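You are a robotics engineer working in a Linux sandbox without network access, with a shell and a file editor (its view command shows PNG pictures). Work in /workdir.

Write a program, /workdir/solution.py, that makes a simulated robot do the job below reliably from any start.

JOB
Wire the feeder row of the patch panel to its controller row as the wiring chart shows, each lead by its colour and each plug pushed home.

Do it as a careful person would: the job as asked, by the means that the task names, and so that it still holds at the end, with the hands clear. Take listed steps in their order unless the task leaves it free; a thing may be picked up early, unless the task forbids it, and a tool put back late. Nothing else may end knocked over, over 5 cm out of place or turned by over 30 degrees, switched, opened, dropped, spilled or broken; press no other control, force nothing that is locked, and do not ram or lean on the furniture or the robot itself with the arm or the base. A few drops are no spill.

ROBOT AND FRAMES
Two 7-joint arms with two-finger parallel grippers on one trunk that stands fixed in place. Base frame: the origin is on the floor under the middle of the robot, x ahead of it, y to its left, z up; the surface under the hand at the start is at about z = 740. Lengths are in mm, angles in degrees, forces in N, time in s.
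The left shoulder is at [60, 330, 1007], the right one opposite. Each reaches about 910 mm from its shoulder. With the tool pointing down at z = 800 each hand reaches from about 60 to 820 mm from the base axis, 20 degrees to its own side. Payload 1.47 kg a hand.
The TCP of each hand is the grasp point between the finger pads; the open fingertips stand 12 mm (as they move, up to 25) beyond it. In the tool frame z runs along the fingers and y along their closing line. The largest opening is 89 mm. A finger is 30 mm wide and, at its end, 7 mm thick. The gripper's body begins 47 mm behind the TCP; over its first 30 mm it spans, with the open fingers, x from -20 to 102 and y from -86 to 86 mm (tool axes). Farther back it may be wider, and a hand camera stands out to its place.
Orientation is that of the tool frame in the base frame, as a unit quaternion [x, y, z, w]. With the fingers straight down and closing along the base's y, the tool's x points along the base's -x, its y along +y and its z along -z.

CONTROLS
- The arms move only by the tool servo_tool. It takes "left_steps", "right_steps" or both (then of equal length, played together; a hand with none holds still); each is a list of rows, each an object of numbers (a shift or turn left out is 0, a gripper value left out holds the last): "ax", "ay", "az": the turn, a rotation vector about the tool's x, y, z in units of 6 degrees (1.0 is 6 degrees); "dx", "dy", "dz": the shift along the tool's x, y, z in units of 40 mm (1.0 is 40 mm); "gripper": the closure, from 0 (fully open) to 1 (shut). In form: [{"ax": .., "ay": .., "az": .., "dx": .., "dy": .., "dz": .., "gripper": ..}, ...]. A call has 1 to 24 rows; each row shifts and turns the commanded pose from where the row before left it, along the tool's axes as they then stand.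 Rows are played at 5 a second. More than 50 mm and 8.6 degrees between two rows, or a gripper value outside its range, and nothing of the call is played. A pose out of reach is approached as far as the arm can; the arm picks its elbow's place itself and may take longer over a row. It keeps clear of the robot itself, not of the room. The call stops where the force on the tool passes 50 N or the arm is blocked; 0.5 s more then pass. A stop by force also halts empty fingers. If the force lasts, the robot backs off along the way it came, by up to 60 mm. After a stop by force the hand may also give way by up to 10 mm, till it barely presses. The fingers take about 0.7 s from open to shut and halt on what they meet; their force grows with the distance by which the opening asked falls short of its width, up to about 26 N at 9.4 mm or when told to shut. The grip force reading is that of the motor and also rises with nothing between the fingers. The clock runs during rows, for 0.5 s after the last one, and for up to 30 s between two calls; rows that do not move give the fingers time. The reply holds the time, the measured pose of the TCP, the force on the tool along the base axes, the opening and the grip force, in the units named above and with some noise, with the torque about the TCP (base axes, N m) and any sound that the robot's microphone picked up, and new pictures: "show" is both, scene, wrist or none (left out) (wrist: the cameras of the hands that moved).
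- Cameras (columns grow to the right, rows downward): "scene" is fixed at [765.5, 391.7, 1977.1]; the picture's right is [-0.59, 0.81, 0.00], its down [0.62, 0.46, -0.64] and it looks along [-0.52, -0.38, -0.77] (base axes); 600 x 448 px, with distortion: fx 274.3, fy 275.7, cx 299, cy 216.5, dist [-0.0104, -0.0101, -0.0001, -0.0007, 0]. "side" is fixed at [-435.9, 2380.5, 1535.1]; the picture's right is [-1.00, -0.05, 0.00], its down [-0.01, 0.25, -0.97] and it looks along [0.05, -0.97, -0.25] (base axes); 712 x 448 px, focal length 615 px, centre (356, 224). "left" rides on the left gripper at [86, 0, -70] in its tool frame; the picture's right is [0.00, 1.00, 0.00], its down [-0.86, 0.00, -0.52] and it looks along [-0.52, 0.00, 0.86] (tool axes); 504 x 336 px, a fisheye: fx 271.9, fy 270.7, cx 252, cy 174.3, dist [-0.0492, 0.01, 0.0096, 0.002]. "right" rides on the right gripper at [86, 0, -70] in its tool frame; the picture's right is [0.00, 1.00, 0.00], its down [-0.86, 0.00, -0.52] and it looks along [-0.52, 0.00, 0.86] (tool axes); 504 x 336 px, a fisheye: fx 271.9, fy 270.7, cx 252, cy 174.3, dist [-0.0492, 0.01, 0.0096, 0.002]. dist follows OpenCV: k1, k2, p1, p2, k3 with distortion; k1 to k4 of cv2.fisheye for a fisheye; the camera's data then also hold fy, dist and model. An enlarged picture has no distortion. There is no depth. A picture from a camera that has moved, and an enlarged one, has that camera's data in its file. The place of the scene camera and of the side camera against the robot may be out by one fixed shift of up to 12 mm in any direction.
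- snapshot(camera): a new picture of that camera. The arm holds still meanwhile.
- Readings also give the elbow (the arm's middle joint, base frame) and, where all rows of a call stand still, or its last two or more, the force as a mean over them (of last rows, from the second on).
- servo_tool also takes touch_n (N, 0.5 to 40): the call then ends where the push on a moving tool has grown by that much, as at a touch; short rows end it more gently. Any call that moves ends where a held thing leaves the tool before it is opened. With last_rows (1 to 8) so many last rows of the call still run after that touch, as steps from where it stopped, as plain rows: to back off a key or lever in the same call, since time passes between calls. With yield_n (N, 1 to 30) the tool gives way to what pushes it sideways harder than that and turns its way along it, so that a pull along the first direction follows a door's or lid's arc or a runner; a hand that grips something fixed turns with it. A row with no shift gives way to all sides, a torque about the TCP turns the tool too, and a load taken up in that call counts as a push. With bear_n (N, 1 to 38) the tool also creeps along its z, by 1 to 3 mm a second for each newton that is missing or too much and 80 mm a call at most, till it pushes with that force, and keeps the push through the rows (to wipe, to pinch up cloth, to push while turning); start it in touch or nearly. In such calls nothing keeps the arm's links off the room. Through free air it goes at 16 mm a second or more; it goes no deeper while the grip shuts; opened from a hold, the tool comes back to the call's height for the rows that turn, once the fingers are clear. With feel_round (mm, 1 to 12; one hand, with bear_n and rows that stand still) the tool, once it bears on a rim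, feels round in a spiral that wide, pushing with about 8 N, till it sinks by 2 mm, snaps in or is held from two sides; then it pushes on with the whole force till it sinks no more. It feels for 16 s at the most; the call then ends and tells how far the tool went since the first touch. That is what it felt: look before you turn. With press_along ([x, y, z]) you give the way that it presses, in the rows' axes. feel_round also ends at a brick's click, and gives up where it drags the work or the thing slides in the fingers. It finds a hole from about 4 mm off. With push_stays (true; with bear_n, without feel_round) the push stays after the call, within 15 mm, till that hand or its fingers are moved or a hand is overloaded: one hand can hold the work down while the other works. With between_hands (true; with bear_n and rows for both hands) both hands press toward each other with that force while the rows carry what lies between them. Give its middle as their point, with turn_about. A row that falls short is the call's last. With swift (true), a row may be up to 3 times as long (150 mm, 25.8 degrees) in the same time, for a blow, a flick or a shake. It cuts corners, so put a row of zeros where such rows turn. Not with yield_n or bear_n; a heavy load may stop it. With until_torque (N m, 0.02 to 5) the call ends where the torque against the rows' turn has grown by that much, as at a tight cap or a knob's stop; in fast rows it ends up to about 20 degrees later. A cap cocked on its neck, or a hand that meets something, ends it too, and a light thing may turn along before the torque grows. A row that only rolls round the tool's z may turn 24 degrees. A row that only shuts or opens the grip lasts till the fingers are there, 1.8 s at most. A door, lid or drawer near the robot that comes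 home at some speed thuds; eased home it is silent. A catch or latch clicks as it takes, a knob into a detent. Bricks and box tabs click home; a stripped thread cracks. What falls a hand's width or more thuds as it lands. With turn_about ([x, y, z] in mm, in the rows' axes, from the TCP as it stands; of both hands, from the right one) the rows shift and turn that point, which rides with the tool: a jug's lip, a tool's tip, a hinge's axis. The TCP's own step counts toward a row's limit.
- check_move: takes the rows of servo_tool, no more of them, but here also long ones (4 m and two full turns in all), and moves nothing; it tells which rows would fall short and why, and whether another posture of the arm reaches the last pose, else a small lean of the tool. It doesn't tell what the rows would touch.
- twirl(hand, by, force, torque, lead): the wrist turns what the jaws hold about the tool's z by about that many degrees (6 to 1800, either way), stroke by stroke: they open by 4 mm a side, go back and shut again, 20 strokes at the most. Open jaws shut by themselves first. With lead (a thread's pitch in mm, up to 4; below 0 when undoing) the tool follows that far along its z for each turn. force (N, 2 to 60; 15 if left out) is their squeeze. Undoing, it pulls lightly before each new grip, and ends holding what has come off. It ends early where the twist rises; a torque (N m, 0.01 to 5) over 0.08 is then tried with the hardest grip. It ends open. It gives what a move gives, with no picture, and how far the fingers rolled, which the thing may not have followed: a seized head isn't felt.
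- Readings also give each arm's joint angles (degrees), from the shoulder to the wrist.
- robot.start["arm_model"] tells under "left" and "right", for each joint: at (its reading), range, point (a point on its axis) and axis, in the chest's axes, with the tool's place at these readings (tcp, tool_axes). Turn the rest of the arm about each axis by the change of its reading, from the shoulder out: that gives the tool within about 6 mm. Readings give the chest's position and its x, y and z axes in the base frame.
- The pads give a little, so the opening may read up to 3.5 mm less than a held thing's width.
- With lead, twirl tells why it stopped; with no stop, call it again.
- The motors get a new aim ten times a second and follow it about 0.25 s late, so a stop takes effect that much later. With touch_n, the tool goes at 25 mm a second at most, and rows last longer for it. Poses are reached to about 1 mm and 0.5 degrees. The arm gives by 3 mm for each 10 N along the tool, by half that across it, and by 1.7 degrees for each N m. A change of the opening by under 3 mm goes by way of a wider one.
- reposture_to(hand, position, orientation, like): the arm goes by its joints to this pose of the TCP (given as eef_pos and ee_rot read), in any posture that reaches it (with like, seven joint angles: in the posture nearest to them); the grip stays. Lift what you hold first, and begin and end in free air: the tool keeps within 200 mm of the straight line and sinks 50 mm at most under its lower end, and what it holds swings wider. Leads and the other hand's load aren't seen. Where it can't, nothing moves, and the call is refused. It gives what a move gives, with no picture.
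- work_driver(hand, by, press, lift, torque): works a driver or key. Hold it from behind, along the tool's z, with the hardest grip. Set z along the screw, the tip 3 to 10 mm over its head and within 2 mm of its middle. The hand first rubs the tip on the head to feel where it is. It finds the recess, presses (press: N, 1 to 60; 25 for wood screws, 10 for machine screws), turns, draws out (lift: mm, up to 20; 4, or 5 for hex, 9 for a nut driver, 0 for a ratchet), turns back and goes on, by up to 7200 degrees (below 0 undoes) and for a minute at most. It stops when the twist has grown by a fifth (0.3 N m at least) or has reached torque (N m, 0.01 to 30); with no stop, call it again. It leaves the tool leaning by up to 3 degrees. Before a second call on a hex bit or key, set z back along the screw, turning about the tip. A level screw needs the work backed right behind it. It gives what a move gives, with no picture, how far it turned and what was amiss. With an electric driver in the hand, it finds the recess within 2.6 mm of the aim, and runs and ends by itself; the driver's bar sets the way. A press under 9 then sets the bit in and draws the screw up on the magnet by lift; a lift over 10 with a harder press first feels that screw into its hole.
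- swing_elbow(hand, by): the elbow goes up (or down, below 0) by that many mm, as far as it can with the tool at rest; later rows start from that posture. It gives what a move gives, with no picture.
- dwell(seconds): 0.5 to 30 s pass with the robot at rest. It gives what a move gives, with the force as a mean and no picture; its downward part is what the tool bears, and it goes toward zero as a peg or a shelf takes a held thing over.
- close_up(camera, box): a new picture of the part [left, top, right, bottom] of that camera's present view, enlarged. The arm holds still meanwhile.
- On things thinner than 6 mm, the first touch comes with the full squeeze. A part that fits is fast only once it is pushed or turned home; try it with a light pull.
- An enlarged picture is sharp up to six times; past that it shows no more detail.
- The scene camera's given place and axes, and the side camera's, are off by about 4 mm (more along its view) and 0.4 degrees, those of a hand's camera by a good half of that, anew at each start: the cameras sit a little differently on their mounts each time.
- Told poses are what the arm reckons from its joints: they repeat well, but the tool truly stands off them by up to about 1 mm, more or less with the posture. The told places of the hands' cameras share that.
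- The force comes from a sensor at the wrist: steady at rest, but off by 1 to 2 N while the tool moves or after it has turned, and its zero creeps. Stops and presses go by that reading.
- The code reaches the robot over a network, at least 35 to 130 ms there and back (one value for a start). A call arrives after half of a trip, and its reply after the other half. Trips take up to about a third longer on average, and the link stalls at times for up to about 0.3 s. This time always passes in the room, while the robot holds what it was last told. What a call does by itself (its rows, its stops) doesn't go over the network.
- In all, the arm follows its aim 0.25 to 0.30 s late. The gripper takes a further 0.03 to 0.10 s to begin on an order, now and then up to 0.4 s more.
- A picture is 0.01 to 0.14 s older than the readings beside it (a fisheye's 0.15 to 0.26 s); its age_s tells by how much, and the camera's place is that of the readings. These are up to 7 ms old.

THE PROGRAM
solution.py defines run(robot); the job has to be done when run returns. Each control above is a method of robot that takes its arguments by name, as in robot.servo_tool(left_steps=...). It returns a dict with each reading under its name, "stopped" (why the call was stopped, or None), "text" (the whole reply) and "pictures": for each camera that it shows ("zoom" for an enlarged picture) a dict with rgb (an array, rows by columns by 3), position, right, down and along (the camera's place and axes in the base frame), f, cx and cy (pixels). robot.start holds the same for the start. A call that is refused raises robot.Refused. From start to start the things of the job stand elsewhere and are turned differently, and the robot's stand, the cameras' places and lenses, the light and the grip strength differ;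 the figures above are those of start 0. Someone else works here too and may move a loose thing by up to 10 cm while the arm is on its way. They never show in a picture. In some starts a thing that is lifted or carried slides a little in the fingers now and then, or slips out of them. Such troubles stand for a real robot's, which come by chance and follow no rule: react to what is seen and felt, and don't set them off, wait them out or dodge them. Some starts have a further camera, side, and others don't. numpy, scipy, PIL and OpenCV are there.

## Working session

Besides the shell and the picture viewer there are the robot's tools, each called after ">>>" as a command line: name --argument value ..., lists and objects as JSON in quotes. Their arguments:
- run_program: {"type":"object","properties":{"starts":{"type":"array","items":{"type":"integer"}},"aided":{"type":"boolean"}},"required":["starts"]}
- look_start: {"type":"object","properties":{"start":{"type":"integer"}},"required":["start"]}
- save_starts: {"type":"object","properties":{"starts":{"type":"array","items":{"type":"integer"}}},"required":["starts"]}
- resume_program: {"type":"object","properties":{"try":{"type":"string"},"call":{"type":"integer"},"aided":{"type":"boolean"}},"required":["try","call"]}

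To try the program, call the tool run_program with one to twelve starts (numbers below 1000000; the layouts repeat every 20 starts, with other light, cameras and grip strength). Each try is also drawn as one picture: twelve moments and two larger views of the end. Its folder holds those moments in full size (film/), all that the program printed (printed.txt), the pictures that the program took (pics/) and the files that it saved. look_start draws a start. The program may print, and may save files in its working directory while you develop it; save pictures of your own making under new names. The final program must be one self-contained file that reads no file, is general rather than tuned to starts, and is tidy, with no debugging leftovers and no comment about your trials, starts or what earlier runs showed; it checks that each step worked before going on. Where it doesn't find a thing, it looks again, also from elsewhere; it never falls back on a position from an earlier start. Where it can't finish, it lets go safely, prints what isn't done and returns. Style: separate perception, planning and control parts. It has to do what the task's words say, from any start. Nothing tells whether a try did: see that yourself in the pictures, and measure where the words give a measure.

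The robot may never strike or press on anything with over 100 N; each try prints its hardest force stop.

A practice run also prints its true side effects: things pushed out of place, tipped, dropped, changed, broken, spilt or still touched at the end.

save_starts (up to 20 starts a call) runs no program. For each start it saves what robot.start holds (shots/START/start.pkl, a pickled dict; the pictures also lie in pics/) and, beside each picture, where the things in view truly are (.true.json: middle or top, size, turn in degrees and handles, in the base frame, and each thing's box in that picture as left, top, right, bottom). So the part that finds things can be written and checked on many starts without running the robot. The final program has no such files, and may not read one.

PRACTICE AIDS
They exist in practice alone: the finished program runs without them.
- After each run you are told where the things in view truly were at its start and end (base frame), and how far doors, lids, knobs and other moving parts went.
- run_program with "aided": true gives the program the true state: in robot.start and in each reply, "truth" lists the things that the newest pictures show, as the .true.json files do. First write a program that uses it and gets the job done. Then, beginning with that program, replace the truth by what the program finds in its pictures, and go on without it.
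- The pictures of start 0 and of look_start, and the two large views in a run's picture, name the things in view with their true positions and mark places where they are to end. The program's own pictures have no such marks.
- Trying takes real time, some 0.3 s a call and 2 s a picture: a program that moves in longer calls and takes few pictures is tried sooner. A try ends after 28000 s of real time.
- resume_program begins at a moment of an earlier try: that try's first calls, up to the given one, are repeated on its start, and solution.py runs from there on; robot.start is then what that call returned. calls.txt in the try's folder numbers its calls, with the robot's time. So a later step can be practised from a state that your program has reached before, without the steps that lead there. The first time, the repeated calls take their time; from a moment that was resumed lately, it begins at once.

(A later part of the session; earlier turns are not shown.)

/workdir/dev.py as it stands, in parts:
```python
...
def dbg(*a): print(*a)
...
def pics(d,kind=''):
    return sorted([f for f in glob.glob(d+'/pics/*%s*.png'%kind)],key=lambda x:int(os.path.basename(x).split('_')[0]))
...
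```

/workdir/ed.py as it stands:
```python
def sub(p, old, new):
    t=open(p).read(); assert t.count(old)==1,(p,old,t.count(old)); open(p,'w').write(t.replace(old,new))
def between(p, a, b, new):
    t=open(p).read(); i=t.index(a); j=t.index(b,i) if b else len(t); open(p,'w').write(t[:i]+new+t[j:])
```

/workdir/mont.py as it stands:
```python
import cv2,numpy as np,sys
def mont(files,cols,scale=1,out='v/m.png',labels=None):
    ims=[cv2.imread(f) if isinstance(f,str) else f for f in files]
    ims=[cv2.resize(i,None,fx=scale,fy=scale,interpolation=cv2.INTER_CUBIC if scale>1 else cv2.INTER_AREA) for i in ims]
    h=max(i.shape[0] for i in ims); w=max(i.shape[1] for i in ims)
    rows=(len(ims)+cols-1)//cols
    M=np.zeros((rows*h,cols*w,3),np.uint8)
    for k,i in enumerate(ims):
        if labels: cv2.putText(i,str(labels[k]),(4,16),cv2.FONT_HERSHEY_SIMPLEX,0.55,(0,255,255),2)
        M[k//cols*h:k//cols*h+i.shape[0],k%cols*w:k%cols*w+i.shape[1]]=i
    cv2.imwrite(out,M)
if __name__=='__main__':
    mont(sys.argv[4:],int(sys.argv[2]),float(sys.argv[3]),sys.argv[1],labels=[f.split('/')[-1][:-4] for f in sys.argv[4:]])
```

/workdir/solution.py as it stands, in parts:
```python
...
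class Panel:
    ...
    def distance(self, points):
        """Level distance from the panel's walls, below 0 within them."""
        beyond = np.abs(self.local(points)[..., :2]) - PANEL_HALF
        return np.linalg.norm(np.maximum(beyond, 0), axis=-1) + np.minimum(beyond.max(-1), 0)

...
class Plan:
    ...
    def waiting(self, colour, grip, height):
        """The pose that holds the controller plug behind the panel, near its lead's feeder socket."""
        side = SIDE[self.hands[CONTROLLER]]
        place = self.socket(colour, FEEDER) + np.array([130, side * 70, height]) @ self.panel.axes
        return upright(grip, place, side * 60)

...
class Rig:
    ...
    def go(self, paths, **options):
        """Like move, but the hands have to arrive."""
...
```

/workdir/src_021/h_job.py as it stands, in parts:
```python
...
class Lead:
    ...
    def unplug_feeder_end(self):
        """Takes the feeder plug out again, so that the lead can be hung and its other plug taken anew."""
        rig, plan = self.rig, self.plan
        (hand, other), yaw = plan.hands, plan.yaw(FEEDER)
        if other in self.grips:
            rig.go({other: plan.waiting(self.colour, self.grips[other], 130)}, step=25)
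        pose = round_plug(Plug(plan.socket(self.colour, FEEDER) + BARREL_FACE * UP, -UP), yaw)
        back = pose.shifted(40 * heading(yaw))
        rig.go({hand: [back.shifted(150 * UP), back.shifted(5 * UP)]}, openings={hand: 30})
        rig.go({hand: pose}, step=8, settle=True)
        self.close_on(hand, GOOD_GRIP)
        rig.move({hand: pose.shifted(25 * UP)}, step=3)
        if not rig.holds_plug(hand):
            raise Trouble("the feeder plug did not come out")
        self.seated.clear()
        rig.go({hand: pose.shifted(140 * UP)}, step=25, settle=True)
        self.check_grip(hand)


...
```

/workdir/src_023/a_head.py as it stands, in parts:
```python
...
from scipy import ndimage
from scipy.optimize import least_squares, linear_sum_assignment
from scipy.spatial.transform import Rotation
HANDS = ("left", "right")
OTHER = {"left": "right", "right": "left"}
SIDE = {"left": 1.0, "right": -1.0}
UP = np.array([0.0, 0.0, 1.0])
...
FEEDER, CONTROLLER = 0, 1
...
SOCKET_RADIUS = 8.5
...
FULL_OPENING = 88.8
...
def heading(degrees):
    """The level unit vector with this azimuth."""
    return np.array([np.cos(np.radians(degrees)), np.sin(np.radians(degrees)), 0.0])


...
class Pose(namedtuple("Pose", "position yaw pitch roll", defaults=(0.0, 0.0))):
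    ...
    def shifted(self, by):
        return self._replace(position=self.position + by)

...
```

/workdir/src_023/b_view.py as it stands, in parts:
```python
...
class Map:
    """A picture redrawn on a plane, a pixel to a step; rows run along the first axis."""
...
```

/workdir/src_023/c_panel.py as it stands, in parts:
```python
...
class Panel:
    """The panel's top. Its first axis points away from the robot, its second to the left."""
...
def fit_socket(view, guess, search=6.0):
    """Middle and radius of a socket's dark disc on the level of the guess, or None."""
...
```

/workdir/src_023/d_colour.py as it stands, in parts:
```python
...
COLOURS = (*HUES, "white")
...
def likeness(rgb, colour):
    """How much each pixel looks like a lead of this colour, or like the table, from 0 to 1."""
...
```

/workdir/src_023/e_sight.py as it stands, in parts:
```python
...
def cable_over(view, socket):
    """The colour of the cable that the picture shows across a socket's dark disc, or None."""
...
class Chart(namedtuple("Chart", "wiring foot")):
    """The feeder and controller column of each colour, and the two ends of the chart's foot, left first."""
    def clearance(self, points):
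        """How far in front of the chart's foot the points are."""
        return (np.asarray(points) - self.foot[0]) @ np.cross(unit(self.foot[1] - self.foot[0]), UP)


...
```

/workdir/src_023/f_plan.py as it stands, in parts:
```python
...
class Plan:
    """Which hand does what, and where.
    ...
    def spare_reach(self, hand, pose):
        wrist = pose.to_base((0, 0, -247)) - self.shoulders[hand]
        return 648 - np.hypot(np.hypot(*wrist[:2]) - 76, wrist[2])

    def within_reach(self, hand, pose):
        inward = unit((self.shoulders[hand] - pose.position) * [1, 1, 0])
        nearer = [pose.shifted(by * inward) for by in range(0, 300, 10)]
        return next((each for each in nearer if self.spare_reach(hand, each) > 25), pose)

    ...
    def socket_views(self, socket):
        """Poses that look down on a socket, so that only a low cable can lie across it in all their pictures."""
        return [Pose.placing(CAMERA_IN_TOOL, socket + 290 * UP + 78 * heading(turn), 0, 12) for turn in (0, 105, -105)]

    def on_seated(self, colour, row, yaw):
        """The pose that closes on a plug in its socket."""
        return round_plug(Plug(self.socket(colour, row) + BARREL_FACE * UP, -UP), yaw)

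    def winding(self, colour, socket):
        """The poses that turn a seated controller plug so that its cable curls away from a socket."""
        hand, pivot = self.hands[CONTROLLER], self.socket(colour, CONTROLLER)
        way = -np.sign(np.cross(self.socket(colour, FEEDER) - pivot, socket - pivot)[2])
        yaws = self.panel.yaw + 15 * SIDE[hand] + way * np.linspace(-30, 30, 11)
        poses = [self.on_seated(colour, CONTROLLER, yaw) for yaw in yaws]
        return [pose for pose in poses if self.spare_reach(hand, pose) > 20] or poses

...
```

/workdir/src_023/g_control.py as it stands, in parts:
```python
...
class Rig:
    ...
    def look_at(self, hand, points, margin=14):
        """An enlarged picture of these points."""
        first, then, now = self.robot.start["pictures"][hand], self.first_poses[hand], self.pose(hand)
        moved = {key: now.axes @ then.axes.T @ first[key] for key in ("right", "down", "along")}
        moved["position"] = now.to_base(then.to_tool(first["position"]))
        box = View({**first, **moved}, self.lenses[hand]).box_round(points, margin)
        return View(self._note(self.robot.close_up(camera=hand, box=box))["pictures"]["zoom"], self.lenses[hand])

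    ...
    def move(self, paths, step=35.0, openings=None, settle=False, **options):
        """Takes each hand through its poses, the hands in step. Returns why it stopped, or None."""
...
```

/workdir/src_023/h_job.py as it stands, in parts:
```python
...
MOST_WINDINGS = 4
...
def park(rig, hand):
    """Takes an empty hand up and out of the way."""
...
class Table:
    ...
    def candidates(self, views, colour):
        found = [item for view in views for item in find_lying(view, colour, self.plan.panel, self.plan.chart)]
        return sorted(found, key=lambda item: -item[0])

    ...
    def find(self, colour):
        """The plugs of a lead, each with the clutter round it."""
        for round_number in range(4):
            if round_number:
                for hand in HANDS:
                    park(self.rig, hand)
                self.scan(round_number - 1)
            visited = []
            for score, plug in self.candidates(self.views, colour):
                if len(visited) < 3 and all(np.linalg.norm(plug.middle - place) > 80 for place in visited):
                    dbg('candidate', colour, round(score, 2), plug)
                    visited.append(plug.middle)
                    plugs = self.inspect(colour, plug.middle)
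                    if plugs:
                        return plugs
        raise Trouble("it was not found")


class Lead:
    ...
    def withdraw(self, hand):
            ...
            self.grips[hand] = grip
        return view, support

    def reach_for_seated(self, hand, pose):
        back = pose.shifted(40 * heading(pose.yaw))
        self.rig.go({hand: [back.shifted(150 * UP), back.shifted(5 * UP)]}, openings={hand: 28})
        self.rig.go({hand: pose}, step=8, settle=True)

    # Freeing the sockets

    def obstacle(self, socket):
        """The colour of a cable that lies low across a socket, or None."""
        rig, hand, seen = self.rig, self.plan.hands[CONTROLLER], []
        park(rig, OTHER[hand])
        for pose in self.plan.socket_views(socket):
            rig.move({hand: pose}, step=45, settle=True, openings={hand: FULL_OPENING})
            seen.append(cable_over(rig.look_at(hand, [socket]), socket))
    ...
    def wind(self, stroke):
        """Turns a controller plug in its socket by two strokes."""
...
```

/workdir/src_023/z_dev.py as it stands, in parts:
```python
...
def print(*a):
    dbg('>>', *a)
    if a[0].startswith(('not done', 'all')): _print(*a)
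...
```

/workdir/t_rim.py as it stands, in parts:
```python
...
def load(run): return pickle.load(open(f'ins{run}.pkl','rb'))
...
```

```bash
cd /workdir && python3 - <<'P'
from ed import *
between('src/e_sight.py','def cable_over(view, socket):','def locate_socket','''def cables_over(view, socket):
    """The colours of the cables that the picture shows across a socket's dark disc."""
    middle, _ = fit_socket(view, socket) or (socket, SOCKET_RADIUS)
    plane = Map(view, middle, (8, 8), 0.25)
    rgb, radius = cv2.GaussianBlur(plane.rgb, (0, 0), 1.5), np.linalg.norm(plane.points - middle, axis=-1)
    disc, value = (radius > 4.5) & (radius < 7.4), rgb.max(-1)
    covered = value > np.percentile(value[disc], 30) + 30
    dbg('  covered', round(covered[disc].mean(), 2), np.percentile(value[disc], [30, 95]))
    return {colour for colour in COLOURS if (likeness(rgb, colour) * covered)[disc].mean() > 0.035}


''')
between('src/h_job.py','    def obstacle(self, socket):','    def wind(self','''    def obstacle(self, socket):
        """The colour of a wired lead whose cable lies low across a socket, or None."""
        rig, hand, colours = self.rig, self.plan.hands[CONTROLLER], set(self.wired)
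        park(rig, OTHER[hand])
        for pose in self.plan.socket_views(socket):
            if colours:
                rig.move({hand: pose}, step=45, settle=True, openings={hand: FULL_OPENING})
                colours &= cables_over(rig.look_at(hand, [socket]), socket)
        dbg('OBSTACLE' if colours else 'free', colours)
        return min(colours, default=None)

    def free_sockets(self):
        """Draws the loops of wired leads off this lead's sockets, where a plug would pinch them."""
        for row in {FEEDER, CONTROLLER} - self.seated:
            socket = self.plan.socket(self.colour, row)
            while self.windings < MOST_WINDINGS and (colour := self.obstacle(socket)):
                self.windings += 1
                self.wind(self.plan.winding(colour, socket))
        park(self.rig, self.plan.hands[CONTROLLER])

''')
P
cat > t_reach.py <<'P'
from dev import *
st=pickle.load(open('shots/0/start.pkl','rb'))
chest=np.array(st['chest position']); sh={h:chest+st['arm_model'][h]['point'][0] for h in HANDS}
ch=Chart({'blue':(0,1),'red':(1,0),'green':(2,3),'orange':(3,5),'yellow':(4,2),'purple':(5,6),'white':(6,4)},None)
for x,y in ((325,110),(325,10),(375,10),(425,10),(425,60),(475,60),(475,-90),(425,-90),(375,-40)):
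    p=Plan(Panel((x,y,780),0),ch,sh); h=p.hands[1]
    for c in (('orange','purple') if h=='left' else ('blue','red')):
        out=[]
        for yaw in (-15,0,15,30,45):
            q=p.on_seated(c,1,SIDE[h]*yaw); b=q.shifted(40*heading(q.yaw))
            out.append([int(p.spare_reach(h,z)) for z in (q,b,b.shifted(150*UP))])
        print(x,y,h,c,out)
P
python3 t_reach.py
```

```text
325 110 left orange [[159, 122, 98], [178, 144, 120], [203, 175, 149], [235, 213, 184], [270, 256, 225]]
325 110 left purple [[130, 94, 71], [151, 119, 95], [179, 152, 127], [212, 192, 165], [249, 238, 208]]
325 10 left orange [[92, 57, 36], [115, 85, 63], [145, 121, 97], [180, 163, 138], [218, 210, 182]]
325 10 left purple [[59, 25, 5], [84, 55, 34], [115, 93, 71], [151, 137, 112], [190, 185, 158]]
375 10 left orange [[56, 20, 0], [78, 46, 25], [106, 80, 58], [139, 121, 98], [177, 168, 142]]
375 10 left purple [[25, -9, -28], [48, 18, -1], [78, 54, 33], [113, 97, 74], [151, 144, 119]]
425 10 left orange [[18, -17, -36], [38, 6, -13], [65, 38, 18], [98, 78, 56], [135, 124, 100]]
425 10 left purple [[-10, -46, -64], [10, -20, -39], [39, 14, -5], [73, 55, 34], [110, 102, 79]]
425 60 left orange [[49, 11, -7], [67, 33, 13], [92, 63, 42], [123, 101, 78], [159, 145, 120]]
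425 60 left purple [[21, -14, -33], [41, 9, -10], [68, 41, 20], [100, 81, 58], [137, 126, 102]]
475 60 left orange [[8, -29, -48], [25, -9, -28], [48, 19, 0], [79, 55, 34], [114, 99, 76]]
475 60 left purple [[-17, -54, -72], [0, -32, -51], [26, -1, -21], [57, 36, 16], [94, 81, 59]]
475 -90 right blue [[24, -13, -32], [40, 4, -14], [62, 32, 11], [91, 67, 45], [125, 109, 85]]
475 -90 right red [[0, -37, -56], [17, -16, -35], [41, 12, -7], [72, 49, 28], [107, 93, 70]]
425 -90 right blue [[66, 28, 8], [83, 48, 27], [107, 77, 55], [137, 113, 90], [172, 156, 130]]
425 -90 right red [[40, 3, -16], [59, 25, 5], [84, 56, 35], [116, 95, 72], [152, 139, 114]]
375 -40 right blue [[76, 39, 19], [96, 64, 42], [123, 97, 74], [156, 136, 112], [193, 182, 155]]
375 -40 right red [[46, 10, -9], [68, 37, 16], [97, 72, 50], [131, 113, 90], [168, 160, 134]]
```

```bash
cd /workdir && python3 - <<'P'
from ed import *
between('src/h_job.py','    def reach_for_seated(self, hand, pose):','    # Freeing the sockets','''    def reach_for_seated(self, hand, pose):
        self.rig.go({hand: self.plan.way_to_seated(hand, pose)}, openings={hand: 28})
        self.rig.go({hand: pose}, step=8, settle=True)

''')
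sub('src/f_plan.py','''    def winding(self, colour, socket):''','''    def way_to_seated(self, hand, pose):
        """The poses that bring the fingers down beside a seated plug, under its cable's arch."""
        beside = pose.shifted(40 * heading(pose.yaw) + 5 * UP)
        return [self.within_reach(hand, beside.shifted(145 * UP)), beside]

    def winding(self, colour, socket):''')
sub('src/f_plan.py','''        return [pose for pose in poses if self.spare_reach(hand, pose) > 20] or poses''','''        return [pose for pose in poses if self.spare_reach(hand, self.way_to_seated(hand, pose)[-1]) > 20] or poses''')
P
cat > mk.sh <<'E'
#!/bin/bash
# mk.sh [x-file] : development build;  mk.sh final : clean build
cd /workdir
if [ "$1" = final ]; then cat src/[a-w]_*.py | grep -v '^ *dbg(' > solution.py; else cat src/[a-w]_*.py $1 src/z_dev.py > solution.py; fi
python3 -m pyflakes solution.py 2>&1 | head; python3 -c "import ast;ast.parse(open('solution.py').read())"; wc -l solution.py
awk 'length>120{print FILENAME": "FNR": "length}' solution.py
E
./mk.sh final; grep -n dbg solution.py; cat src/x_lim.py
```

```text
python3.13: No module named pyflakes
1587 solution.py
solution.py: 538: 121
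solution.py: 1528: 122
```

```bash
cd /workdir && sed -n '538p;1528p' solution.py && python3 - <<'P'
import ast,re,collections
src=open('solution.py').read(); tree=ast.parse(src)
words=collections.Counter(re.findall(r'[A-Za-z_]\w*',src))
for n in ast.walk(tree):
    if isinstance(n,(ast.FunctionDef,ast.ClassDef)) and words[n.name]<2: print('unused def',n.name)
    if isinstance(n,ast.FunctionDef):
        st={x.id for x in ast.walk(n) if isinstance(x,ast.Name) and isinstance(x.ctx,ast.Store)}|{a.arg for a in n.args.args}
        ld={x.id for x in ast.walk(n) if isinstance(x,ast.Name) and isinstance(x.ctx,ast.Load)}
        u=st-ld-{'_','self','cls'}
        if u: print(n.name,'unused',u)
for n in tree.body:
    if isinstance(n,ast.Assign):
        for x in ast.walk(n.targets[0]):
            if isinstance(x,ast.Name) and words[x.id]<2: print('unused const',x.id)
    if isinstance(n,(ast.Import,ast.ImportFrom)):
        for a in n.names:
            if words[a.asname or a.name]<2: print('unused import',a.name)
attrs=collections.Counter(x.attr for x in ast.walk(tree) if isinstance(x,ast.Attribute) and isinstance(x.ctx,ast.Load))
for x in ast.walk(tree):
    if isinstance(x,ast.Attribute) and isinstance(x.ctx,ast.Store) and not attrs[x.attr]: print('unused attr',x.attr)
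P
```

```text
            if on_table and (panel.distance(plug.middle) < 0 or chart.clearance(plug.middle) < 0 or ground[cell] < 0.25):
        if other in self.grips and rig.move({other: plan.waiting(self.colour, self.grips[other], 70)}, step=5, touch_n=6):
find unused {'score'}
unused import linear_sum_assignment
```

```bash
cd /workdir && python3 - <<'P'
from ed import *
sub('src/a_head.py','least_squares, linear_sum_assignment','least_squares')
sub('src/e_sight.py','''            if on_table and (panel.distance(plug.middle) < 0 or chart.clearance(plug.middle) < 0 or ground[cell] < 0.25):
                continue
            if score > 0.55:
''','''            in_the_open = panel.distance(plug.middle) >= 0 and chart.clearance(plug.middle) >= 0
            if score > 0.55 and (not on_table or in_the_open and ground[cell] >= 0.25):
''')
sub('src/h_job.py','''        if other in self.grips and rig.move({other: plan.waiting(self.colour, self.grips[other], 70)}, step=5, touch_n=6):
            self.withdraw(other)
''','''        if other in self.grips:
            snagged = rig.move({other: plan.waiting(self.colour, self.grips[other], 70)}, step=5, touch_n=6)
            if snagged:
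                self.withdraw(other)
''')
sub('src/h_job.py','''            for score, plug in self.candidates(self.views, colour):''','''            for _, plug in self.candidates(self.views, colour):''')
sub('src/h_job.py',"dbg('candidate', colour, round(score, 2), plug)","dbg('candidate', colour, plug)")
P
sed -i '/pyflakes/s/python3 -m pyflakes solution.py 2>&1 | head; //' mk.sh; ./mk.sh final; python3 -c "import solution; print('ok')"; rm -rf __pycache__
```

```text
1588 solution.py
ok
```

>>> run_program --starts '[300,301,303,304,305,306,308,309,311,314,315,316]'

```text
start 300: the program ran to its end; ended at 892 s after 554 calls; force stops 0; side effects: none; picture: runs/024_start300/film.png
truly, at the start (base frame, mm): red lead middle [511.0, -37.0, 743.0]; red plug middle [489.0, -123.0, 747.0], turned 153.0 degrees; red plug middle [454.0, -104.0, 747.0], turned 153.0 degrees; blue lead middle [397.0, 375.0, 743.0]; blue plug middle [333.0, 346.0, 747.0], turned 100.0 degrees; blue plug middle [326.0, 385.0, 747.0], turned 100.0 degrees; yellow lead middle [607.0, -57.0, 743.0]; yellow plug middle [577.0, -134.0, 747.0], turned 145.0 degrees; yellow plug middle [544.0, -111.0, 747.0], turned 145.0 degrees; green lead middle [439.0, 330.0, 743.0]; green plug middle [433.0, 418.0, 747.0], turned -9.0 degrees; green plug middle [473.0, 412.0, 747.0], turned -9.0 degrees; white lead middle [532.0, 254.0, 744.0]; white plug middle [524.0, 167.0, 747.0], turned 163.0 degrees; white plug middle [486.0, 178.0, 747.0], turned 162.0 degrees; orange lead middle [363.0, -167.0, 743.0]
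truly, at the end (base frame, mm): red lead middle [302.0, 239.0, 865.0]; red plug middle [358.0, 245.0, 791.0], turned -75.0 degrees; red plug middle [292.0, 200.0, 791.0], turned -175.0 degrees; blue lead middle [316.0, 260.0, 826.0]; blue plug middle [358.0, 200.0, 791.0], turned -26.0 degrees; blue plug middle [292.0, 245.0, 791.0], turned 170.0 degrees; yellow lead middle [293.0, 133.0, 845.0]; yellow plug middle [358.0, 155.0, 791.0], turned -64.0 degrees; yellow plug middle [292.0, 65.0, 791.0], turned 155.0 degrees; green lead middle [328.0, 173.0, 829.0]; green plug middle [358.0, 110.0, 791.0], turned -59.0 degrees; green plug middle [292.0, 155.0, 791.0], turned -169.0 degrees; white lead middle [295.0, 46.0, 843.0]; white plug middle [358.0, 65.0, 791.0], turned -59.0 degrees; white plug middle [292.0, -25.0, 791.0], turned -166.0 degrees; orange lead middle [315.0, 74.0, 830.0]
all leads are plugged home

start 301: the program ran to its end; ended at 836 s after 542 calls; force stops 0; side effects: none; picture: runs/024_start301/film.png
truly, at the start (base frame, mm): red lead middle [632.0, -220.0, 745.0]; red plug middle [634.0, -308.0, 747.0], turned 170.0 degrees; red plug middle [594.0, -300.0, 747.0], turned 168.0 degrees; blue lead middle [482.0, 177.0, 743.0]; blue plug middle [394.0, 170.0, 747.0], turned 82.0 degrees; blue plug middle [400.0, 210.0, 747.0], turned 82.0 degrees; yellow lead middle [681.0, -246.0, 743.0]; yellow plug middle [738.0, -314.0, 747.0], turned -153.0 degrees; yellow plug middle [702.0, -332.0, 747.0], turned -155.0 degrees; green lead middle [680.0, 139.0, 743.0]; green plug middle [622.0, 205.0, 747.0], turned 28.0 degrees; green plug middle [657.0, 224.0, 747.0], turned 29.0 degrees; white lead middle [583.0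, -17.0, 743.0]; white plug middle [635.0, -87.0, 747.0], turned -154.0 degrees; white plug middle [599.0, -105.0, 747.0], turned -154.0 degrees; orange lead middle [581.0, -327.0, 743.0]
truly, at the end (base frame, mm): red lead middle [475.0, -16.0, 827.0]; red plug middle [442.0, 0.0, 791.0], turned -6.0 degrees; red plug middle [508.0, 45.0, 791.0], turned -140.0 degrees; blue lead middle [451.0, 0.0, 860.0]; blue plug middle [442.0, 45.0, 791.0], turned 17.0 degrees; blue plug middle [508.0, 0.0, 791.0], turned -111.0 degrees; yellow lead middle [486.0, -121.0, 828.0]; yellow plug middle [442.0, -135.0, 791.0], turned -5.0 degrees; yellow plug middle [508.0, -45.0, 791.0], turned -141.0 degrees; green lead middle [451.0, -91.0, 859.0]; green plug middle [442.0, -45.0, 791.0], turned 17.0 degrees; green plug middle [508.0, -90.0, 791.0], turned -109.0 degrees; white lead middle [495.0, -211.0, 817.0]; white plug middle [442.0, -225.0, 791.0], turned -7.0 degrees; white plug middle [508.0, -135.0, 791.0], turned -146.0 degrees; orange lead middle [443.0, -154.0, 843.0]
all leads are plugged home

start 303: the program ran to its end; ended at 894 s after 557 calls; force stops 0; side effects: none; picture: runs/024_start303/film.png
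truly, at the start (base frame, mm): red lead middle [480.0, -67.0, 743.0]; red plug middle [521.0, -144.0, 747.0], turned -163.0 degrees; red plug middle [482.0, -156.0, 747.0], turned -163.0 degrees; blue lead middle [470.0, 356.0, 743.0]; blue plug middle [382.0, 356.0, 747.0], turned 77.0 degrees; blue plug middle [391.0, 395.0, 747.0], turned 77.0 degrees; yellow lead middle [451.0, -202.0, 743.0]; yellow plug middle [519.0, -258.0, 747.0], turned -143.0 degrees; yellow plug middle [487.0, -283.0, 747.0], turned -144.0 degrees; green lead middle [540.0, 132.0, 743.0]; green plug middle [518.0, 218.0, 747.0], turned 1.0 degrees; green plug middle [558.0, 218.0, 747.0], turned 1.0 degrees; white lead middle [489.0, 105.0, 743.0]; white plug middle [536.0, 30.0, 747.0], turned -161.0 degrees; white plug middle [498.0, 17.0, 747.0], turned -161.0 degrees; orange lead middle [396.0, -210.0, 745.0]
truly, at the end (base frame, mm): red lead middle [352.0, 192.0, 864.0]; red plug middle [408.0, 195.0, 791.0], turned -79.0 degrees; red plug middle [342.0, 150.0, 791.0], turned 179.0 degrees; blue lead middle [377.0, 212.0, 824.0]; blue plug middle [408.0, 150.0, 791.0], turned -61.0 degrees; blue plug middle [342.0, 195.0, 791.0], turned -165.0 degrees; yellow lead middle [344.0, 79.0, 852.0]; yellow plug middle [408.0, 105.0, 791.0], turned -73.0 degrees; yellow plug middle [342.0, 15.0, 791.0], turned 171.0 degrees; green lead middle [383.0, 123.0, 829.0]; green plug middle [408.0, 60.0, 791.0], turned -67.0 degrees; green plug middle [342.0, 105.0, 791.0], turned -166.0 degrees; white lead middle [345.0, -5.0, 845.0]; white plug middle [408.0, 15.0, 791.0], turned -64.0 degrees; white plug middle [342.0, -75.0, 791.0], turned -168.0 degrees; orange lead middle [346.0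, 17.0, 826.0]
not done: the yellow lead

start 304: the program ran to its end; ended at 822 s after 554 calls; force stops 0; side effects: none; picture: runs/024_start304/film.png
truly, at the start (base frame, mm): red lead middle [591.0, -137.0, 743.0]; red plug middle [574.0, -223.0, 747.0], turned 156.0 degrees; red plug middle [537.0, -207.0, 747.0], turned 156.0 degrees; blue lead middle [472.0, 221.0, 743.0]; blue plug middle [387.0, 244.0, 747.0], turned 58.0 degrees; blue plug middle [408.0, 278.0, 747.0], turned 58.0 degrees; yellow lead middle [722.0, -44.0, 743.0]; yellow plug middle [702.0, -130.0, 747.0], turned 153.0 degrees; yellow plug middle [666.0, -111.0, 747.0], turned 153.0 degrees; green lead middle [603.0, 183.0, 743.0]; green plug middle [543.0, 249.0, 747.0], turned 32.0 degrees; green plug middle [576.0, 266.0, 747.0], turned 30.0 degrees; white lead middle [636.0, 174.0, 744.0]; white plug middle [639.0, 77.0, 747.0], turned 172.0 degrees; white plug middle [572.0, 113.0, 747.0], turned 153.0 degrees; orange lead middle [541.0, -311.0, 743.0]
truly, at the end (base frame, mm): red lead middle [401.0, 143.0, 862.0]; red plug middle [458.0, 145.0, 791.0], turned -73.0 degrees; red plug middle [392.0, 100.0, 791.0], turned 176.0 degrees; blue lead middle [425.0, 162.0, 832.0]; blue plug middle [458.0, 100.0, 791.0], turned -62.0 degrees; blue plug middle [392.0, 145.0, 791.0], turned -156.0 degrees; yellow lead middle [395.0, 27.0, 855.0]; yellow plug middle [458.0, 55.0, 791.0], turned -73.0 degrees; yellow plug middle [392.0, -35.0, 791.0], turned -178.0 degrees; green lead middle [428.0, 72.0, 827.0]; green plug middle [458.0, 10.0, 791.0], turned -59.0 degrees; green plug middle [392.0, 55.0, 791.0], turned -168.0 degrees; white lead middle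 [395.0, -56.0, 847.0]; white plug middle [458.0, -35.0, 791.0], turned -62.0 degrees; white plug middle [392.0, -125.0, 791.0], turned -166.0 degrees; orange lead middle [411.0, -27.0, 831.0]
all leads are plugged home

start 305: the program ran to its end; ended at 897 s after 584 calls; force stops 0; side effects: none; picture: runs/024_start305/film.png
truly, at the start (base frame, mm): red lead middle [452.0, 6.0, 743.0]; red plug middle [468.0, -81.0, 747.0], turned 177.0 degrees; red plug middle [428.0, -79.0, 747.0], turned 177.0 degrees; blue lead middle [394.0, 336.0, 743.0]; blue plug middle [309.0, 361.0, 747.0], turned 61.0 degrees; blue plug middle [329.0, 395.0, 747.0], turned 61.0 degrees; yellow lead middle [486.0, -89.0, 743.0]; yellow plug middle [504.0, -165.0, 747.0], turned -163.0 degrees; yellow plug middle [466.0, -177.0, 747.0], turned -163.0 degrees; green lead middle [505.0, 220.0, 743.0]; green plug middle [453.0, 292.0, 747.0], turned 23.0 degrees; green plug middle [490.0, 307.0, 747.0], turned 23.0 degrees; white lead middle [430.0, 219.0, 743.0]; white plug middle [484.0, 154.0, 747.0], turned -146.0 degrees; white plug middle [450.0, 131.0, 747.0], turned -146.0 degrees; orange lead middle [427.0, -127.0, 751.0]
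truly, at the end (base frame, mm): red lead middle [302.0, 240.0, 864.0]; red plug middle [358.0, 245.0, 791.0], turned -73.0 degrees; red plug middle [292.0, 200.0, 791.0], turned -179.0 degrees; blue lead middle [327.0, 263.0, 825.0]; blue plug middle [358.0, 200.0, 791.0], turned -75.0 degrees; blue plug middle [292.0, 245.0, 791.0], turned -151.0 degrees; yellow lead middle [300.0, 134.0, 849.0]; yellow plug middle [358.0, 155.0, 791.0], turned -115.0 degrees; yellow plug middle [292.0, 65.0, 791.0], turned 159.0 degrees; green lead middle [328.0, 173.0, 832.0]; green plug middle [358.0, 110.0, 791.0], turned -70.0 degrees; green plug middle [292.0, 155.0, 791.0], turned -163.0 degrees; white lead middle [299.0, 48.0, 848.0]; white plug middle [358.0, 65.0, 791.0], turned -73.0 degrees; white plug middle [292.0, -25.0, 791.0], turned -170.0 degrees; orange lead middle [320.0, 55.0, 808.0]
orange lead: the left fingers closed to 0 mm, not on a plug
orange lead: the left fingers closed to 0 mm, not on a plug
all leads are plugged home

start 306: the program ran to its end; ended at 922 s after 591 calls; force stops 0; side effects: none; picture: runs/024_start306/film.png
truly, at the start (base frame, mm): red lead middle [554.0, -131.0, 743.0]; red plug middle [591.0, -211.0, 747.0], turned -168.0 degrees; red plug middle [552.0, -219.0, 747.0], turned -168.0 degrees; blue lead middle [464.0, 263.0, 743.0]; blue plug middle [380.0, 236.0, 747.0], turned 95.0 degrees; blue plug middle [377.0, 276.0, 747.0], turned 95.0 degrees; yellow lead middle [696.0, -164.0, 743.0]; yellow plug middle [685.0, -254.0, 747.0], turned 147.0 degrees; yellow plug middle [651.0, -232.0, 747.0], turned 147.0 degrees; green lead middle [597.0, 138.0, 744.0]; green plug middle [546.0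, 211.0, 747.0], turned 24.0 degrees; green plug middle [585.0, 224.0, 747.0], turned 22.0 degrees; white lead middle [605.0, 62.0, 744.0]; white plug middle [575.0, -19.0, 747.0], turned 150.0 degrees; white plug middle [553.0, -6.0, 747.0], turned 153.0 degrees; orange lead middle [444.0, -330.0, 743.0]
truly, at the end (base frame, mm): red lead middle [405.0, 133.0, 868.0]; red plug middle [392.0, 100.0, 791.0], turned 11.0 degrees; red plug middle [458.0, 145.0, 791.0], turned 104.0 degrees; blue lead middle [429.0, 162.0, 825.0]; blue plug middle [458.0, 100.0, 791.0], turned -65.0 degrees; blue plug middle [392.0, 145.0, 791.0], turned -167.0 degrees; yellow lead middle [394.0, 21.0, 855.0]; yellow plug middle [458.0, 55.0, 791.0], turned -62.0 degrees; yellow plug middle [392.0, -35.0, 791.0], turned -169.0 degrees; green lead middle [427.0, 73.0, 824.0]; green plug middle [458.0, 10.0, 791.0], turned -78.0 degrees; green plug middle [392.0, 55.0, 791.0], turned -152.0 degrees; white lead middle [395.0, -55.0, 846.0]; white plug middle [458.0, -35.0, 791.0], turned -60.0 degrees; white plug middle [392.0, -125.0, 791.0], turned -166.0 degrees; orange lead middle [411.0, -28.0, 830.0]
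red lead: a move was stopped: stopped in row 21 (right hand): the held thing left the tool; the commanded pose is now the measured one
purple lead: a move was stopped: stopped in row 16 (left hand): the held thing left the tool; the commanded pose is now the measured one
all leads are plugged home

start 308: the program ran to its end; ended at 883 s after 577 calls; force stops 0; side effects: none; picture: runs/024_start308/film.png
truly, at the start (base frame, mm): red lead middle [413.0, -124.0, 745.0]; red plug middle [482.0, -178.0, 747.0], turned -141.0 degrees; red plug middle [451.0, -203.0, 747.0], turned -142.0 degrees; blue lead middle [479.0, 352.0, 743.0]; blue plug middle [395.0, 327.0, 747.0], turned 94.0 degrees; blue plug middle [392.0, 367.0, 747.0], turned 94.0 degrees; yellow lead middle [459.0, 22.0, 743.0]; yellow plug middle [470.0, -65.0, 747.0], turned 174.0 degrees; yellow plug middle [430.0, -61.0, 747.0], turned 174.0 degrees; green lead middle [488.0, 233.0, 753.0]; green plug middle [464.0, 294.0, 747.0], turned -4.0 degrees; green plug middle [503.0, 291.0, 747.0], turned -4.0 degrees; white lead middle [500.0, 261.0, 745.0]; white plug middle [536.0, 180.0, 747.0], turned -169.0 degrees; white plug middle [496.0, 172.0, 747.0], turned -170.0 degrees; orange lead middle [379.0, -176.0, 746.0]
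truly, at the end (base frame, mm): red lead middle [304.0, 238.0, 866.0]; red plug middle [358.0, 245.0, 791.0], turned -84.0 degrees; red plug middle [292.0, 200.0, 791.0], turned -168.0 degrees; blue lead middle [328.0, 261.0, 825.0]; blue plug middle [358.0, 200.0, 791.0], turned -53.0 degrees; blue plug middle [292.0, 245.0, 791.0], turned -169.0 degrees; yellow lead middle [298.0, 124.0, 860.0]; yellow plug middle [358.0, 155.0, 791.0], turned -74.0 degrees; yellow plug middle [292.0, 65.0, 791.0], turned -175.0 degrees; green lead middle [315.0, 162.0, 825.0]; green plug middle [358.0, 110.0, 791.0], turned -25.0 degrees; green plug middle [292.0, 155.0, 791.0], turned -145.0 degrees; white lead middle [304.0, 42.0, 850.0]; white plug middle [358.0, 65.0, 791.0], turned 21.0 degrees; white plug middle [292.0, -25.0, 791.0], turned 14.0 degrees; orange lead middle [318.0, 64.0, 840.0]
green lead: the right fingers closed to 0 mm, not on a plug
green lead: a plug would not go home
all leads are plugged home

start 309: the program ran to its end; ended at 865 s after 539 calls; force stops 0; side effects: none; picture: runs/024_start309/film.png
truly, at the start (base frame, mm): red lead middle [495.0, -182.0, 743.0]; red plug middle [479.0, -269.0, 747.0], turned 160.0 degrees; red plug middle [442.0, -253.0, 747.0], turned 153.0 degrees; blue lead middle [332.0, 322.0, 743.0]; blue plug middle [254.0, 282.0, 747.0], turned 104.0 degrees; blue plug middle [244.0, 321.0, 747.0], turned 104.0 degrees; yellow lead middle [603.0, -64.0, 743.0]; yellow plug middle [599.0, -152.0, 747.0], turned 164.0 degrees; yellow plug middle [560.0, -141.0, 747.0], turned 164.0 degrees; green lead middle [453.0, 129.0, 746.0]; green plug middle [446.0, 186.0, 747.0], turned 32.0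 degrees; green plug middle [480.0, 207.0, 747.0], turned 32.0 degrees; white lead middle [519.0, 171.0, 744.0]; white plug middle [491.0, 87.0, 747.0], turned 150.0 degrees; white plug middle [457.0, 107.0, 747.0], turned 150.0 degrees; orange lead middle [424.0, -184.0, 743.0]
truly, at the end (base frame, mm): red lead middle [303.0, 190.0, 865.0]; red plug middle [358.0, 195.0, 791.0], turned -77.0 degrees; red plug middle [292.0, 150.0, 791.0], turned -176.0 degrees; blue lead middle [328.0, 212.0, 827.0]; blue plug middle [358.0, 150.0, 791.0], turned -70.0 degrees; blue plug middle [292.0, 195.0, 791.0], turned -159.0 degrees; yellow lead middle [295.0, 77.0, 855.0]; yellow plug middle [358.0, 105.0, 791.0], turned -75.0 degrees; yellow plug middle [292.0, 15.0, 791.0], turned -175.0 degrees; green lead middle [355.0, 113.0, 828.0]; green plug middle [358.0, 60.0, 791.0], turned -79.0 degrees; green plug middle [292.0, 105.0, 791.0], turned 174.0 degrees; white lead middle [296.0, -5.0, 847.0]; white plug middle [358.0, 15.0, 791.0], turned -58.0 degrees; white plug middle [292.0, -75.0, 791.0], turned -167.0 degrees; orange lead middle [333.0, 40.0, 849.0]
all leads are plugged home

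start 311: the program ran to its end; ended at 852 s after 552 calls; force stops 0; side effects: none; picture: runs/024_start311/film.png
truly, at the start (base frame, mm): red lead middle [529.0, -49.0, 743.0]; red plug middle [578.0, -116.0, 747.0], turned -147.0 degrees; red plug middle [545.0, -138.0, 747.0], turned -147.0 degrees; blue lead middle [462.0, 238.0, 743.0]; blue plug middle [375.0, 247.0, 747.0], turned 71.0 degrees; blue plug middle [388.0, 285.0, 747.0], turned 71.0 degrees; yellow lead middle [621.0, -119.0, 743.0]; yellow plug middle [678.0, -186.0, 747.0], turned -153.0 degrees; yellow plug middle [642.0, -204.0, 747.0], turned -153.0 degrees; green lead middle [554.0, 114.0, 743.0]; green plug middle [529.0, 199.0, 747.0], turned 4.0 degrees; green plug middle [569.0, 201.0, 747.0], turned 4.0 degrees; white lead middle [628.0, 54.0, 743.0]; white plug middle [633.0, -34.0, 747.0], turned 170.0 degrees; white plug middle [593.0, -28.0, 747.0], turned 170.0 degrees; orange lead middle [495.0, -306.0, 743.0]
truly, at the end (base frame, mm): red lead middle [404.0, 150.0, 858.0]; red plug middle [458.0, 145.0, 791.0], turned -89.0 degrees; red plug middle [392.0, 100.0, 791.0], turned 160.0 degrees; blue lead middle [428.0, 162.0, 829.0]; blue plug middle [458.0, 100.0, 791.0], turned -60.0 degrees; blue plug middle [392.0, 145.0, 791.0], turned -166.0 degrees; yellow lead middle [397.0, 25.0, 859.0]; yellow plug middle [458.0, 55.0, 791.0], turned -75.0 degrees; yellow plug middle [392.0, -35.0, 791.0], turned -174.0 degrees; green lead middle [428.0, 73.0, 830.0]; green plug middle [458.0, 10.0, 791.0], turned -61.0 degrees; green plug middle [392.0, 55.0, 791.0], turned -165.0 degrees; white lead middle [398.0, -65.0, 860.0]; white plug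 middle [458.0, -35.0, 791.0], turned -73.0 degrees; white plug middle [392.0, -125.0, 791.0], turned -177.0 degrees; orange lead middle [432.0, -12.0, 853.0]
all leads are plugged home

start 314: the program ran to its end; ended at 827 s after 548 calls; force stops 0; side effects: none; picture: runs/024_start314/film.png
truly, at the start (base frame, mm): red lead middle [517.0, -85.0, 743.0]; red plug middle [550.0, -167.0, 747.0], turned -171.0 degrees; red plug middle [510.0, -173.0, 747.0], turned -171.0 degrees; blue lead middle [489.0, 272.0, 743.0]; blue plug middle [401.0, 278.0, 747.0], turned 72.0 degrees; blue plug middle [414.0, 316.0, 747.0], turned 72.0 degrees; yellow lead middle [545.0, -175.0, 743.0]; yellow plug middle [592.0, -250.0, 747.0], turned -161.0 degrees; yellow plug middle [554.0, -263.0, 747.0], turned -161.0 degrees; green lead middle [504.0, 142.0, 743.0]; green plug middle [479.0, 226.0, 747.0], turned 4.0 degrees; green plug middle [519.0, 229.0, 747.0], turned 4.0 degrees; white lead middle [588.0, 76.0, 743.0]; white plug middle [557.0, -6.0, 747.0], turned 147.0 degrees; white plug middle [524.0, 16.0, 747.0], turned 147.0 degrees; orange lead middle [501.0, -259.0, 743.0]
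truly, at the end (base frame, mm): red lead middle [351.0, 143.0, 862.0]; red plug middle [408.0, 145.0, 791.0], turned -72.0 degrees; red plug middle [342.0, 100.0, 791.0], turned 175.0 degrees; blue lead middle [377.0, 162.0, 826.0]; blue plug middle [408.0, 100.0, 791.0], turned -63.0 degrees; blue plug middle [342.0, 145.0, 791.0], turned -161.0 degrees; yellow lead middle [345.0, 27.0, 855.0]; yellow plug middle [408.0, 55.0, 791.0], turned -76.0 degrees; yellow plug middle [342.0, -35.0, 791.0], turned -176.0 degrees; green lead middle [378.0, 73.0, 829.0]; green plug middle [408.0, 10.0, 791.0], turned -63.0 degrees; green plug middle [342.0, 55.0, 791.0], turned -165.0 degrees; white lead middle [345.0, -55.0, 846.0]; white plug middle [408.0, -35.0, 791.0], turned -57.0 degrees; white plug middle [342.0, -125.0, 791.0], turned -168.0 degrees; orange lead middle [380.0, -6.0, 845.0]
all leads are plugged home

start 315: the program ran to its end; ended at 872 s after 572 calls; force stops 0; side effects: none; picture: runs/024_start315/film.png
truly, at the start (base frame, mm): red lead middle [586.0, -21.0, 743.0]; red plug middle [639.0, -90.0, 747.0], turned -154.0 degrees; red plug middle [603.0, -108.0, 747.0], turned -154.0 degrees; blue lead middle [587.0, 378.0, 743.0]; blue plug middle [514.0, 330.0, 747.0], turned 110.0 degrees; blue plug middle [500.0, 367.0, 747.0], turned 110.0 degrees; yellow lead middle [721.0, -188.0, 743.0]; yellow plug middle [696.0, -272.0, 747.0], turned 151.0 degrees; yellow plug middle [661.0, -253.0, 747.0], turned 151.0 degrees; green lead middle [586.0, 248.0, 743.0]; green plug middle [604.0, 335.0, 747.0], turned -27.0 degrees; green plug middle [640.0, 317.0, 747.0], turned -27.0 degrees; white lead middle [685.0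, 207.0, 743.0]; white plug middle [686.0, 119.0, 747.0], turned 168.0 degrees; white plug middle [647.0, 127.0, 747.0], turned 168.0 degrees; orange lead middle [529.0, -217.0, 743.0]
truly, at the end (base frame, mm): red lead middle [450.0, 198.0, 856.0]; red plug middle [508.0, 195.0, 791.0], turned -65.0 degrees; red plug middle [442.0, 150.0, 791.0], turned 152.0 degrees; blue lead middle [476.0, 211.0, 823.0]; blue plug middle [508.0, 150.0, 791.0], turned -40.0 degrees; blue plug middle [442.0, 195.0, 791.0], turned -171.0 degrees; yellow lead middle [443.0, 81.0, 848.0]; yellow plug middle [508.0, 105.0, 791.0], turned -65.0 degrees; yellow plug middle [442.0, 15.0, 791.0], turned 166.0 degrees; green lead middle [476.0, 120.0, 822.0]; green plug middle [508.0, 60.0, 791.0], turned -34.0 degrees; green plug middle [442.0, 105.0, 791.0], turned -173.0 degrees; white lead middle [444.0, -6.0, 842.0]; white plug middle [508.0, 15.0, 791.0], turned -29.0 degrees; white plug middle [442.0, -75.0, 791.0], turned -178.0 degrees; orange lead middle [488.0, 43.0, 841.0]
white lead: a move was stopped: stopped in row 20 (left hand): the held thing left the tool; the commanded pose is now the measured one
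all leads are plugged home

start 316: the program ran to its end; ended at 846 s after 551 calls; force stops 0; side effects: none; picture: runs/024_start316/film.png
truly, at the start (base frame, mm): red lead middle [557.0, -90.0, 743.0]; red plug middle [556.0, -177.0, 747.0], turned 163.0 degrees; red plug middle [518.0, -166.0, 747.0], turned 163.0 degrees; blue lead middle [451.0, 233.0, 743.0]; blue plug middle [381.0, 189.0, 747.0], turned 113.0 degrees; blue plug middle [365.0, 226.0, 747.0], turned 113.0 degrees; yellow lead middle [625.0, -238.0, 743.0]; yellow plug middle [608.0, -325.0, 747.0], turned 155.0 degrees; yellow plug middle [572.0, -308.0, 747.0], turned 155.0 degrees; green lead middle [501.0, 173.0, 743.0]; green plug middle [504.0, 261.0, 747.0], turned -15.0 degrees; green plug middle [542.0, 251.0, 747.0], turned -15.0 degrees; white lead middle [631.0, 29.0, 743.0]; white plug middle [595.0, -51.0, 747.0], turned 143.0 degrees; white plug middle [563.0, -27.0, 747.0], turned 143.0 degrees; orange lead middle [524.0, -368.0, 743.0]
truly, at the end (base frame, mm): red lead middle [378.0, 34.0, 822.0]; red plug middle [342.0, 50.0, 791.0], turned -10.0 degrees; red plug middle [408.0, 95.0, 791.0], turned -128.0 degrees; blue lead middle [346.0, 51.0, 855.0]; blue plug middle [342.0, 95.0, 791.0], turned 17.0 degrees; blue plug middle [408.0, 50.0, 791.0], turned -124.0 degrees; yellow lead middle [388.0, -72.0, 825.0]; yellow plug middle [342.0, -85.0, 791.0], turned -15.0 degrees; yellow plug middle [408.0, 5.0, 791.0], turned -117.0 degrees; green lead middle [351.0, -35.0, 863.0]; green plug middle [342.0, 5.0, 791.0], turned 0.0 degrees; green plug middle [408.0, -40.0, 791.0], turned -107.0 degrees; white lead middle [402.0, -159.0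, 816.0]; white plug middle [342.0, -175.0, 792.0], turned -11.0 degrees; white plug middle [408.0, -85.0, 792.0], turned -115.0 degrees; orange lead middle [347.0, -110.0, 847.0]
all leads are plugged home
```

```bash
cd /workdir; ls runs/024_start303 runs/024_start303/film; cat runs/024_start303/printed.txt; tail -22 runs/024_start303/calls.txt | cut -c1-200; python3 - <<'P'
from dev import *
f=pics('runs/024_start303')[-4:]; print(f)
mont([cv2.resize(cv2.imread(x),None,fx=1.8,fy=1.8,interpolation=cv2.INTER_CUBIC) for x in f],2,1.0,'v/a.png',[os.path.basename(x) for x in f])
P
```

```text
runs/024_start303:
calls.txt
film
film.png
pics
printed.txt
solution.py

runs/024_start303/film:
00_0s.png
01_42s.png
02_68s.png
03_106s.png
04_155s.png
05_221s.png
06_278s.png
07_385s.png
08_531s.png
09_693s.png
10_768s.png
11_894s.png
not done: the yellow lead
536 860.2 s servo_tool
537 864.1 s servo_tool
538 865.1 s servo_tool
539 865.2 s close_up
540 866.8 s servo_tool
541 868.2 s servo_tool
542 871.1 s servo_tool
543 872.1 s reposture_to
544 874.2 s servo_tool
545 874.3 s snapshot
546 876.1 s servo_tool
547 877.0 s reposture_to
548 879.8 s servo_tool
549 879.9 s snapshot
550 881.6 s servo_tool
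551 881.7 s snapshot
552 885.0 s servo_tool
553 886.7 s reposture_to
554 889.1 s servo_tool
555 889.3 s snapshot
556 892.1 s servo_tool
557 893.8 s reposture_to
['runs/024_start303/pics/598_left.png', 'runs/024_start303/pics/602_right.png', 'runs/024_start303/pics/604_right.png', 'runs/024_start303/pics/608_left.png']
```

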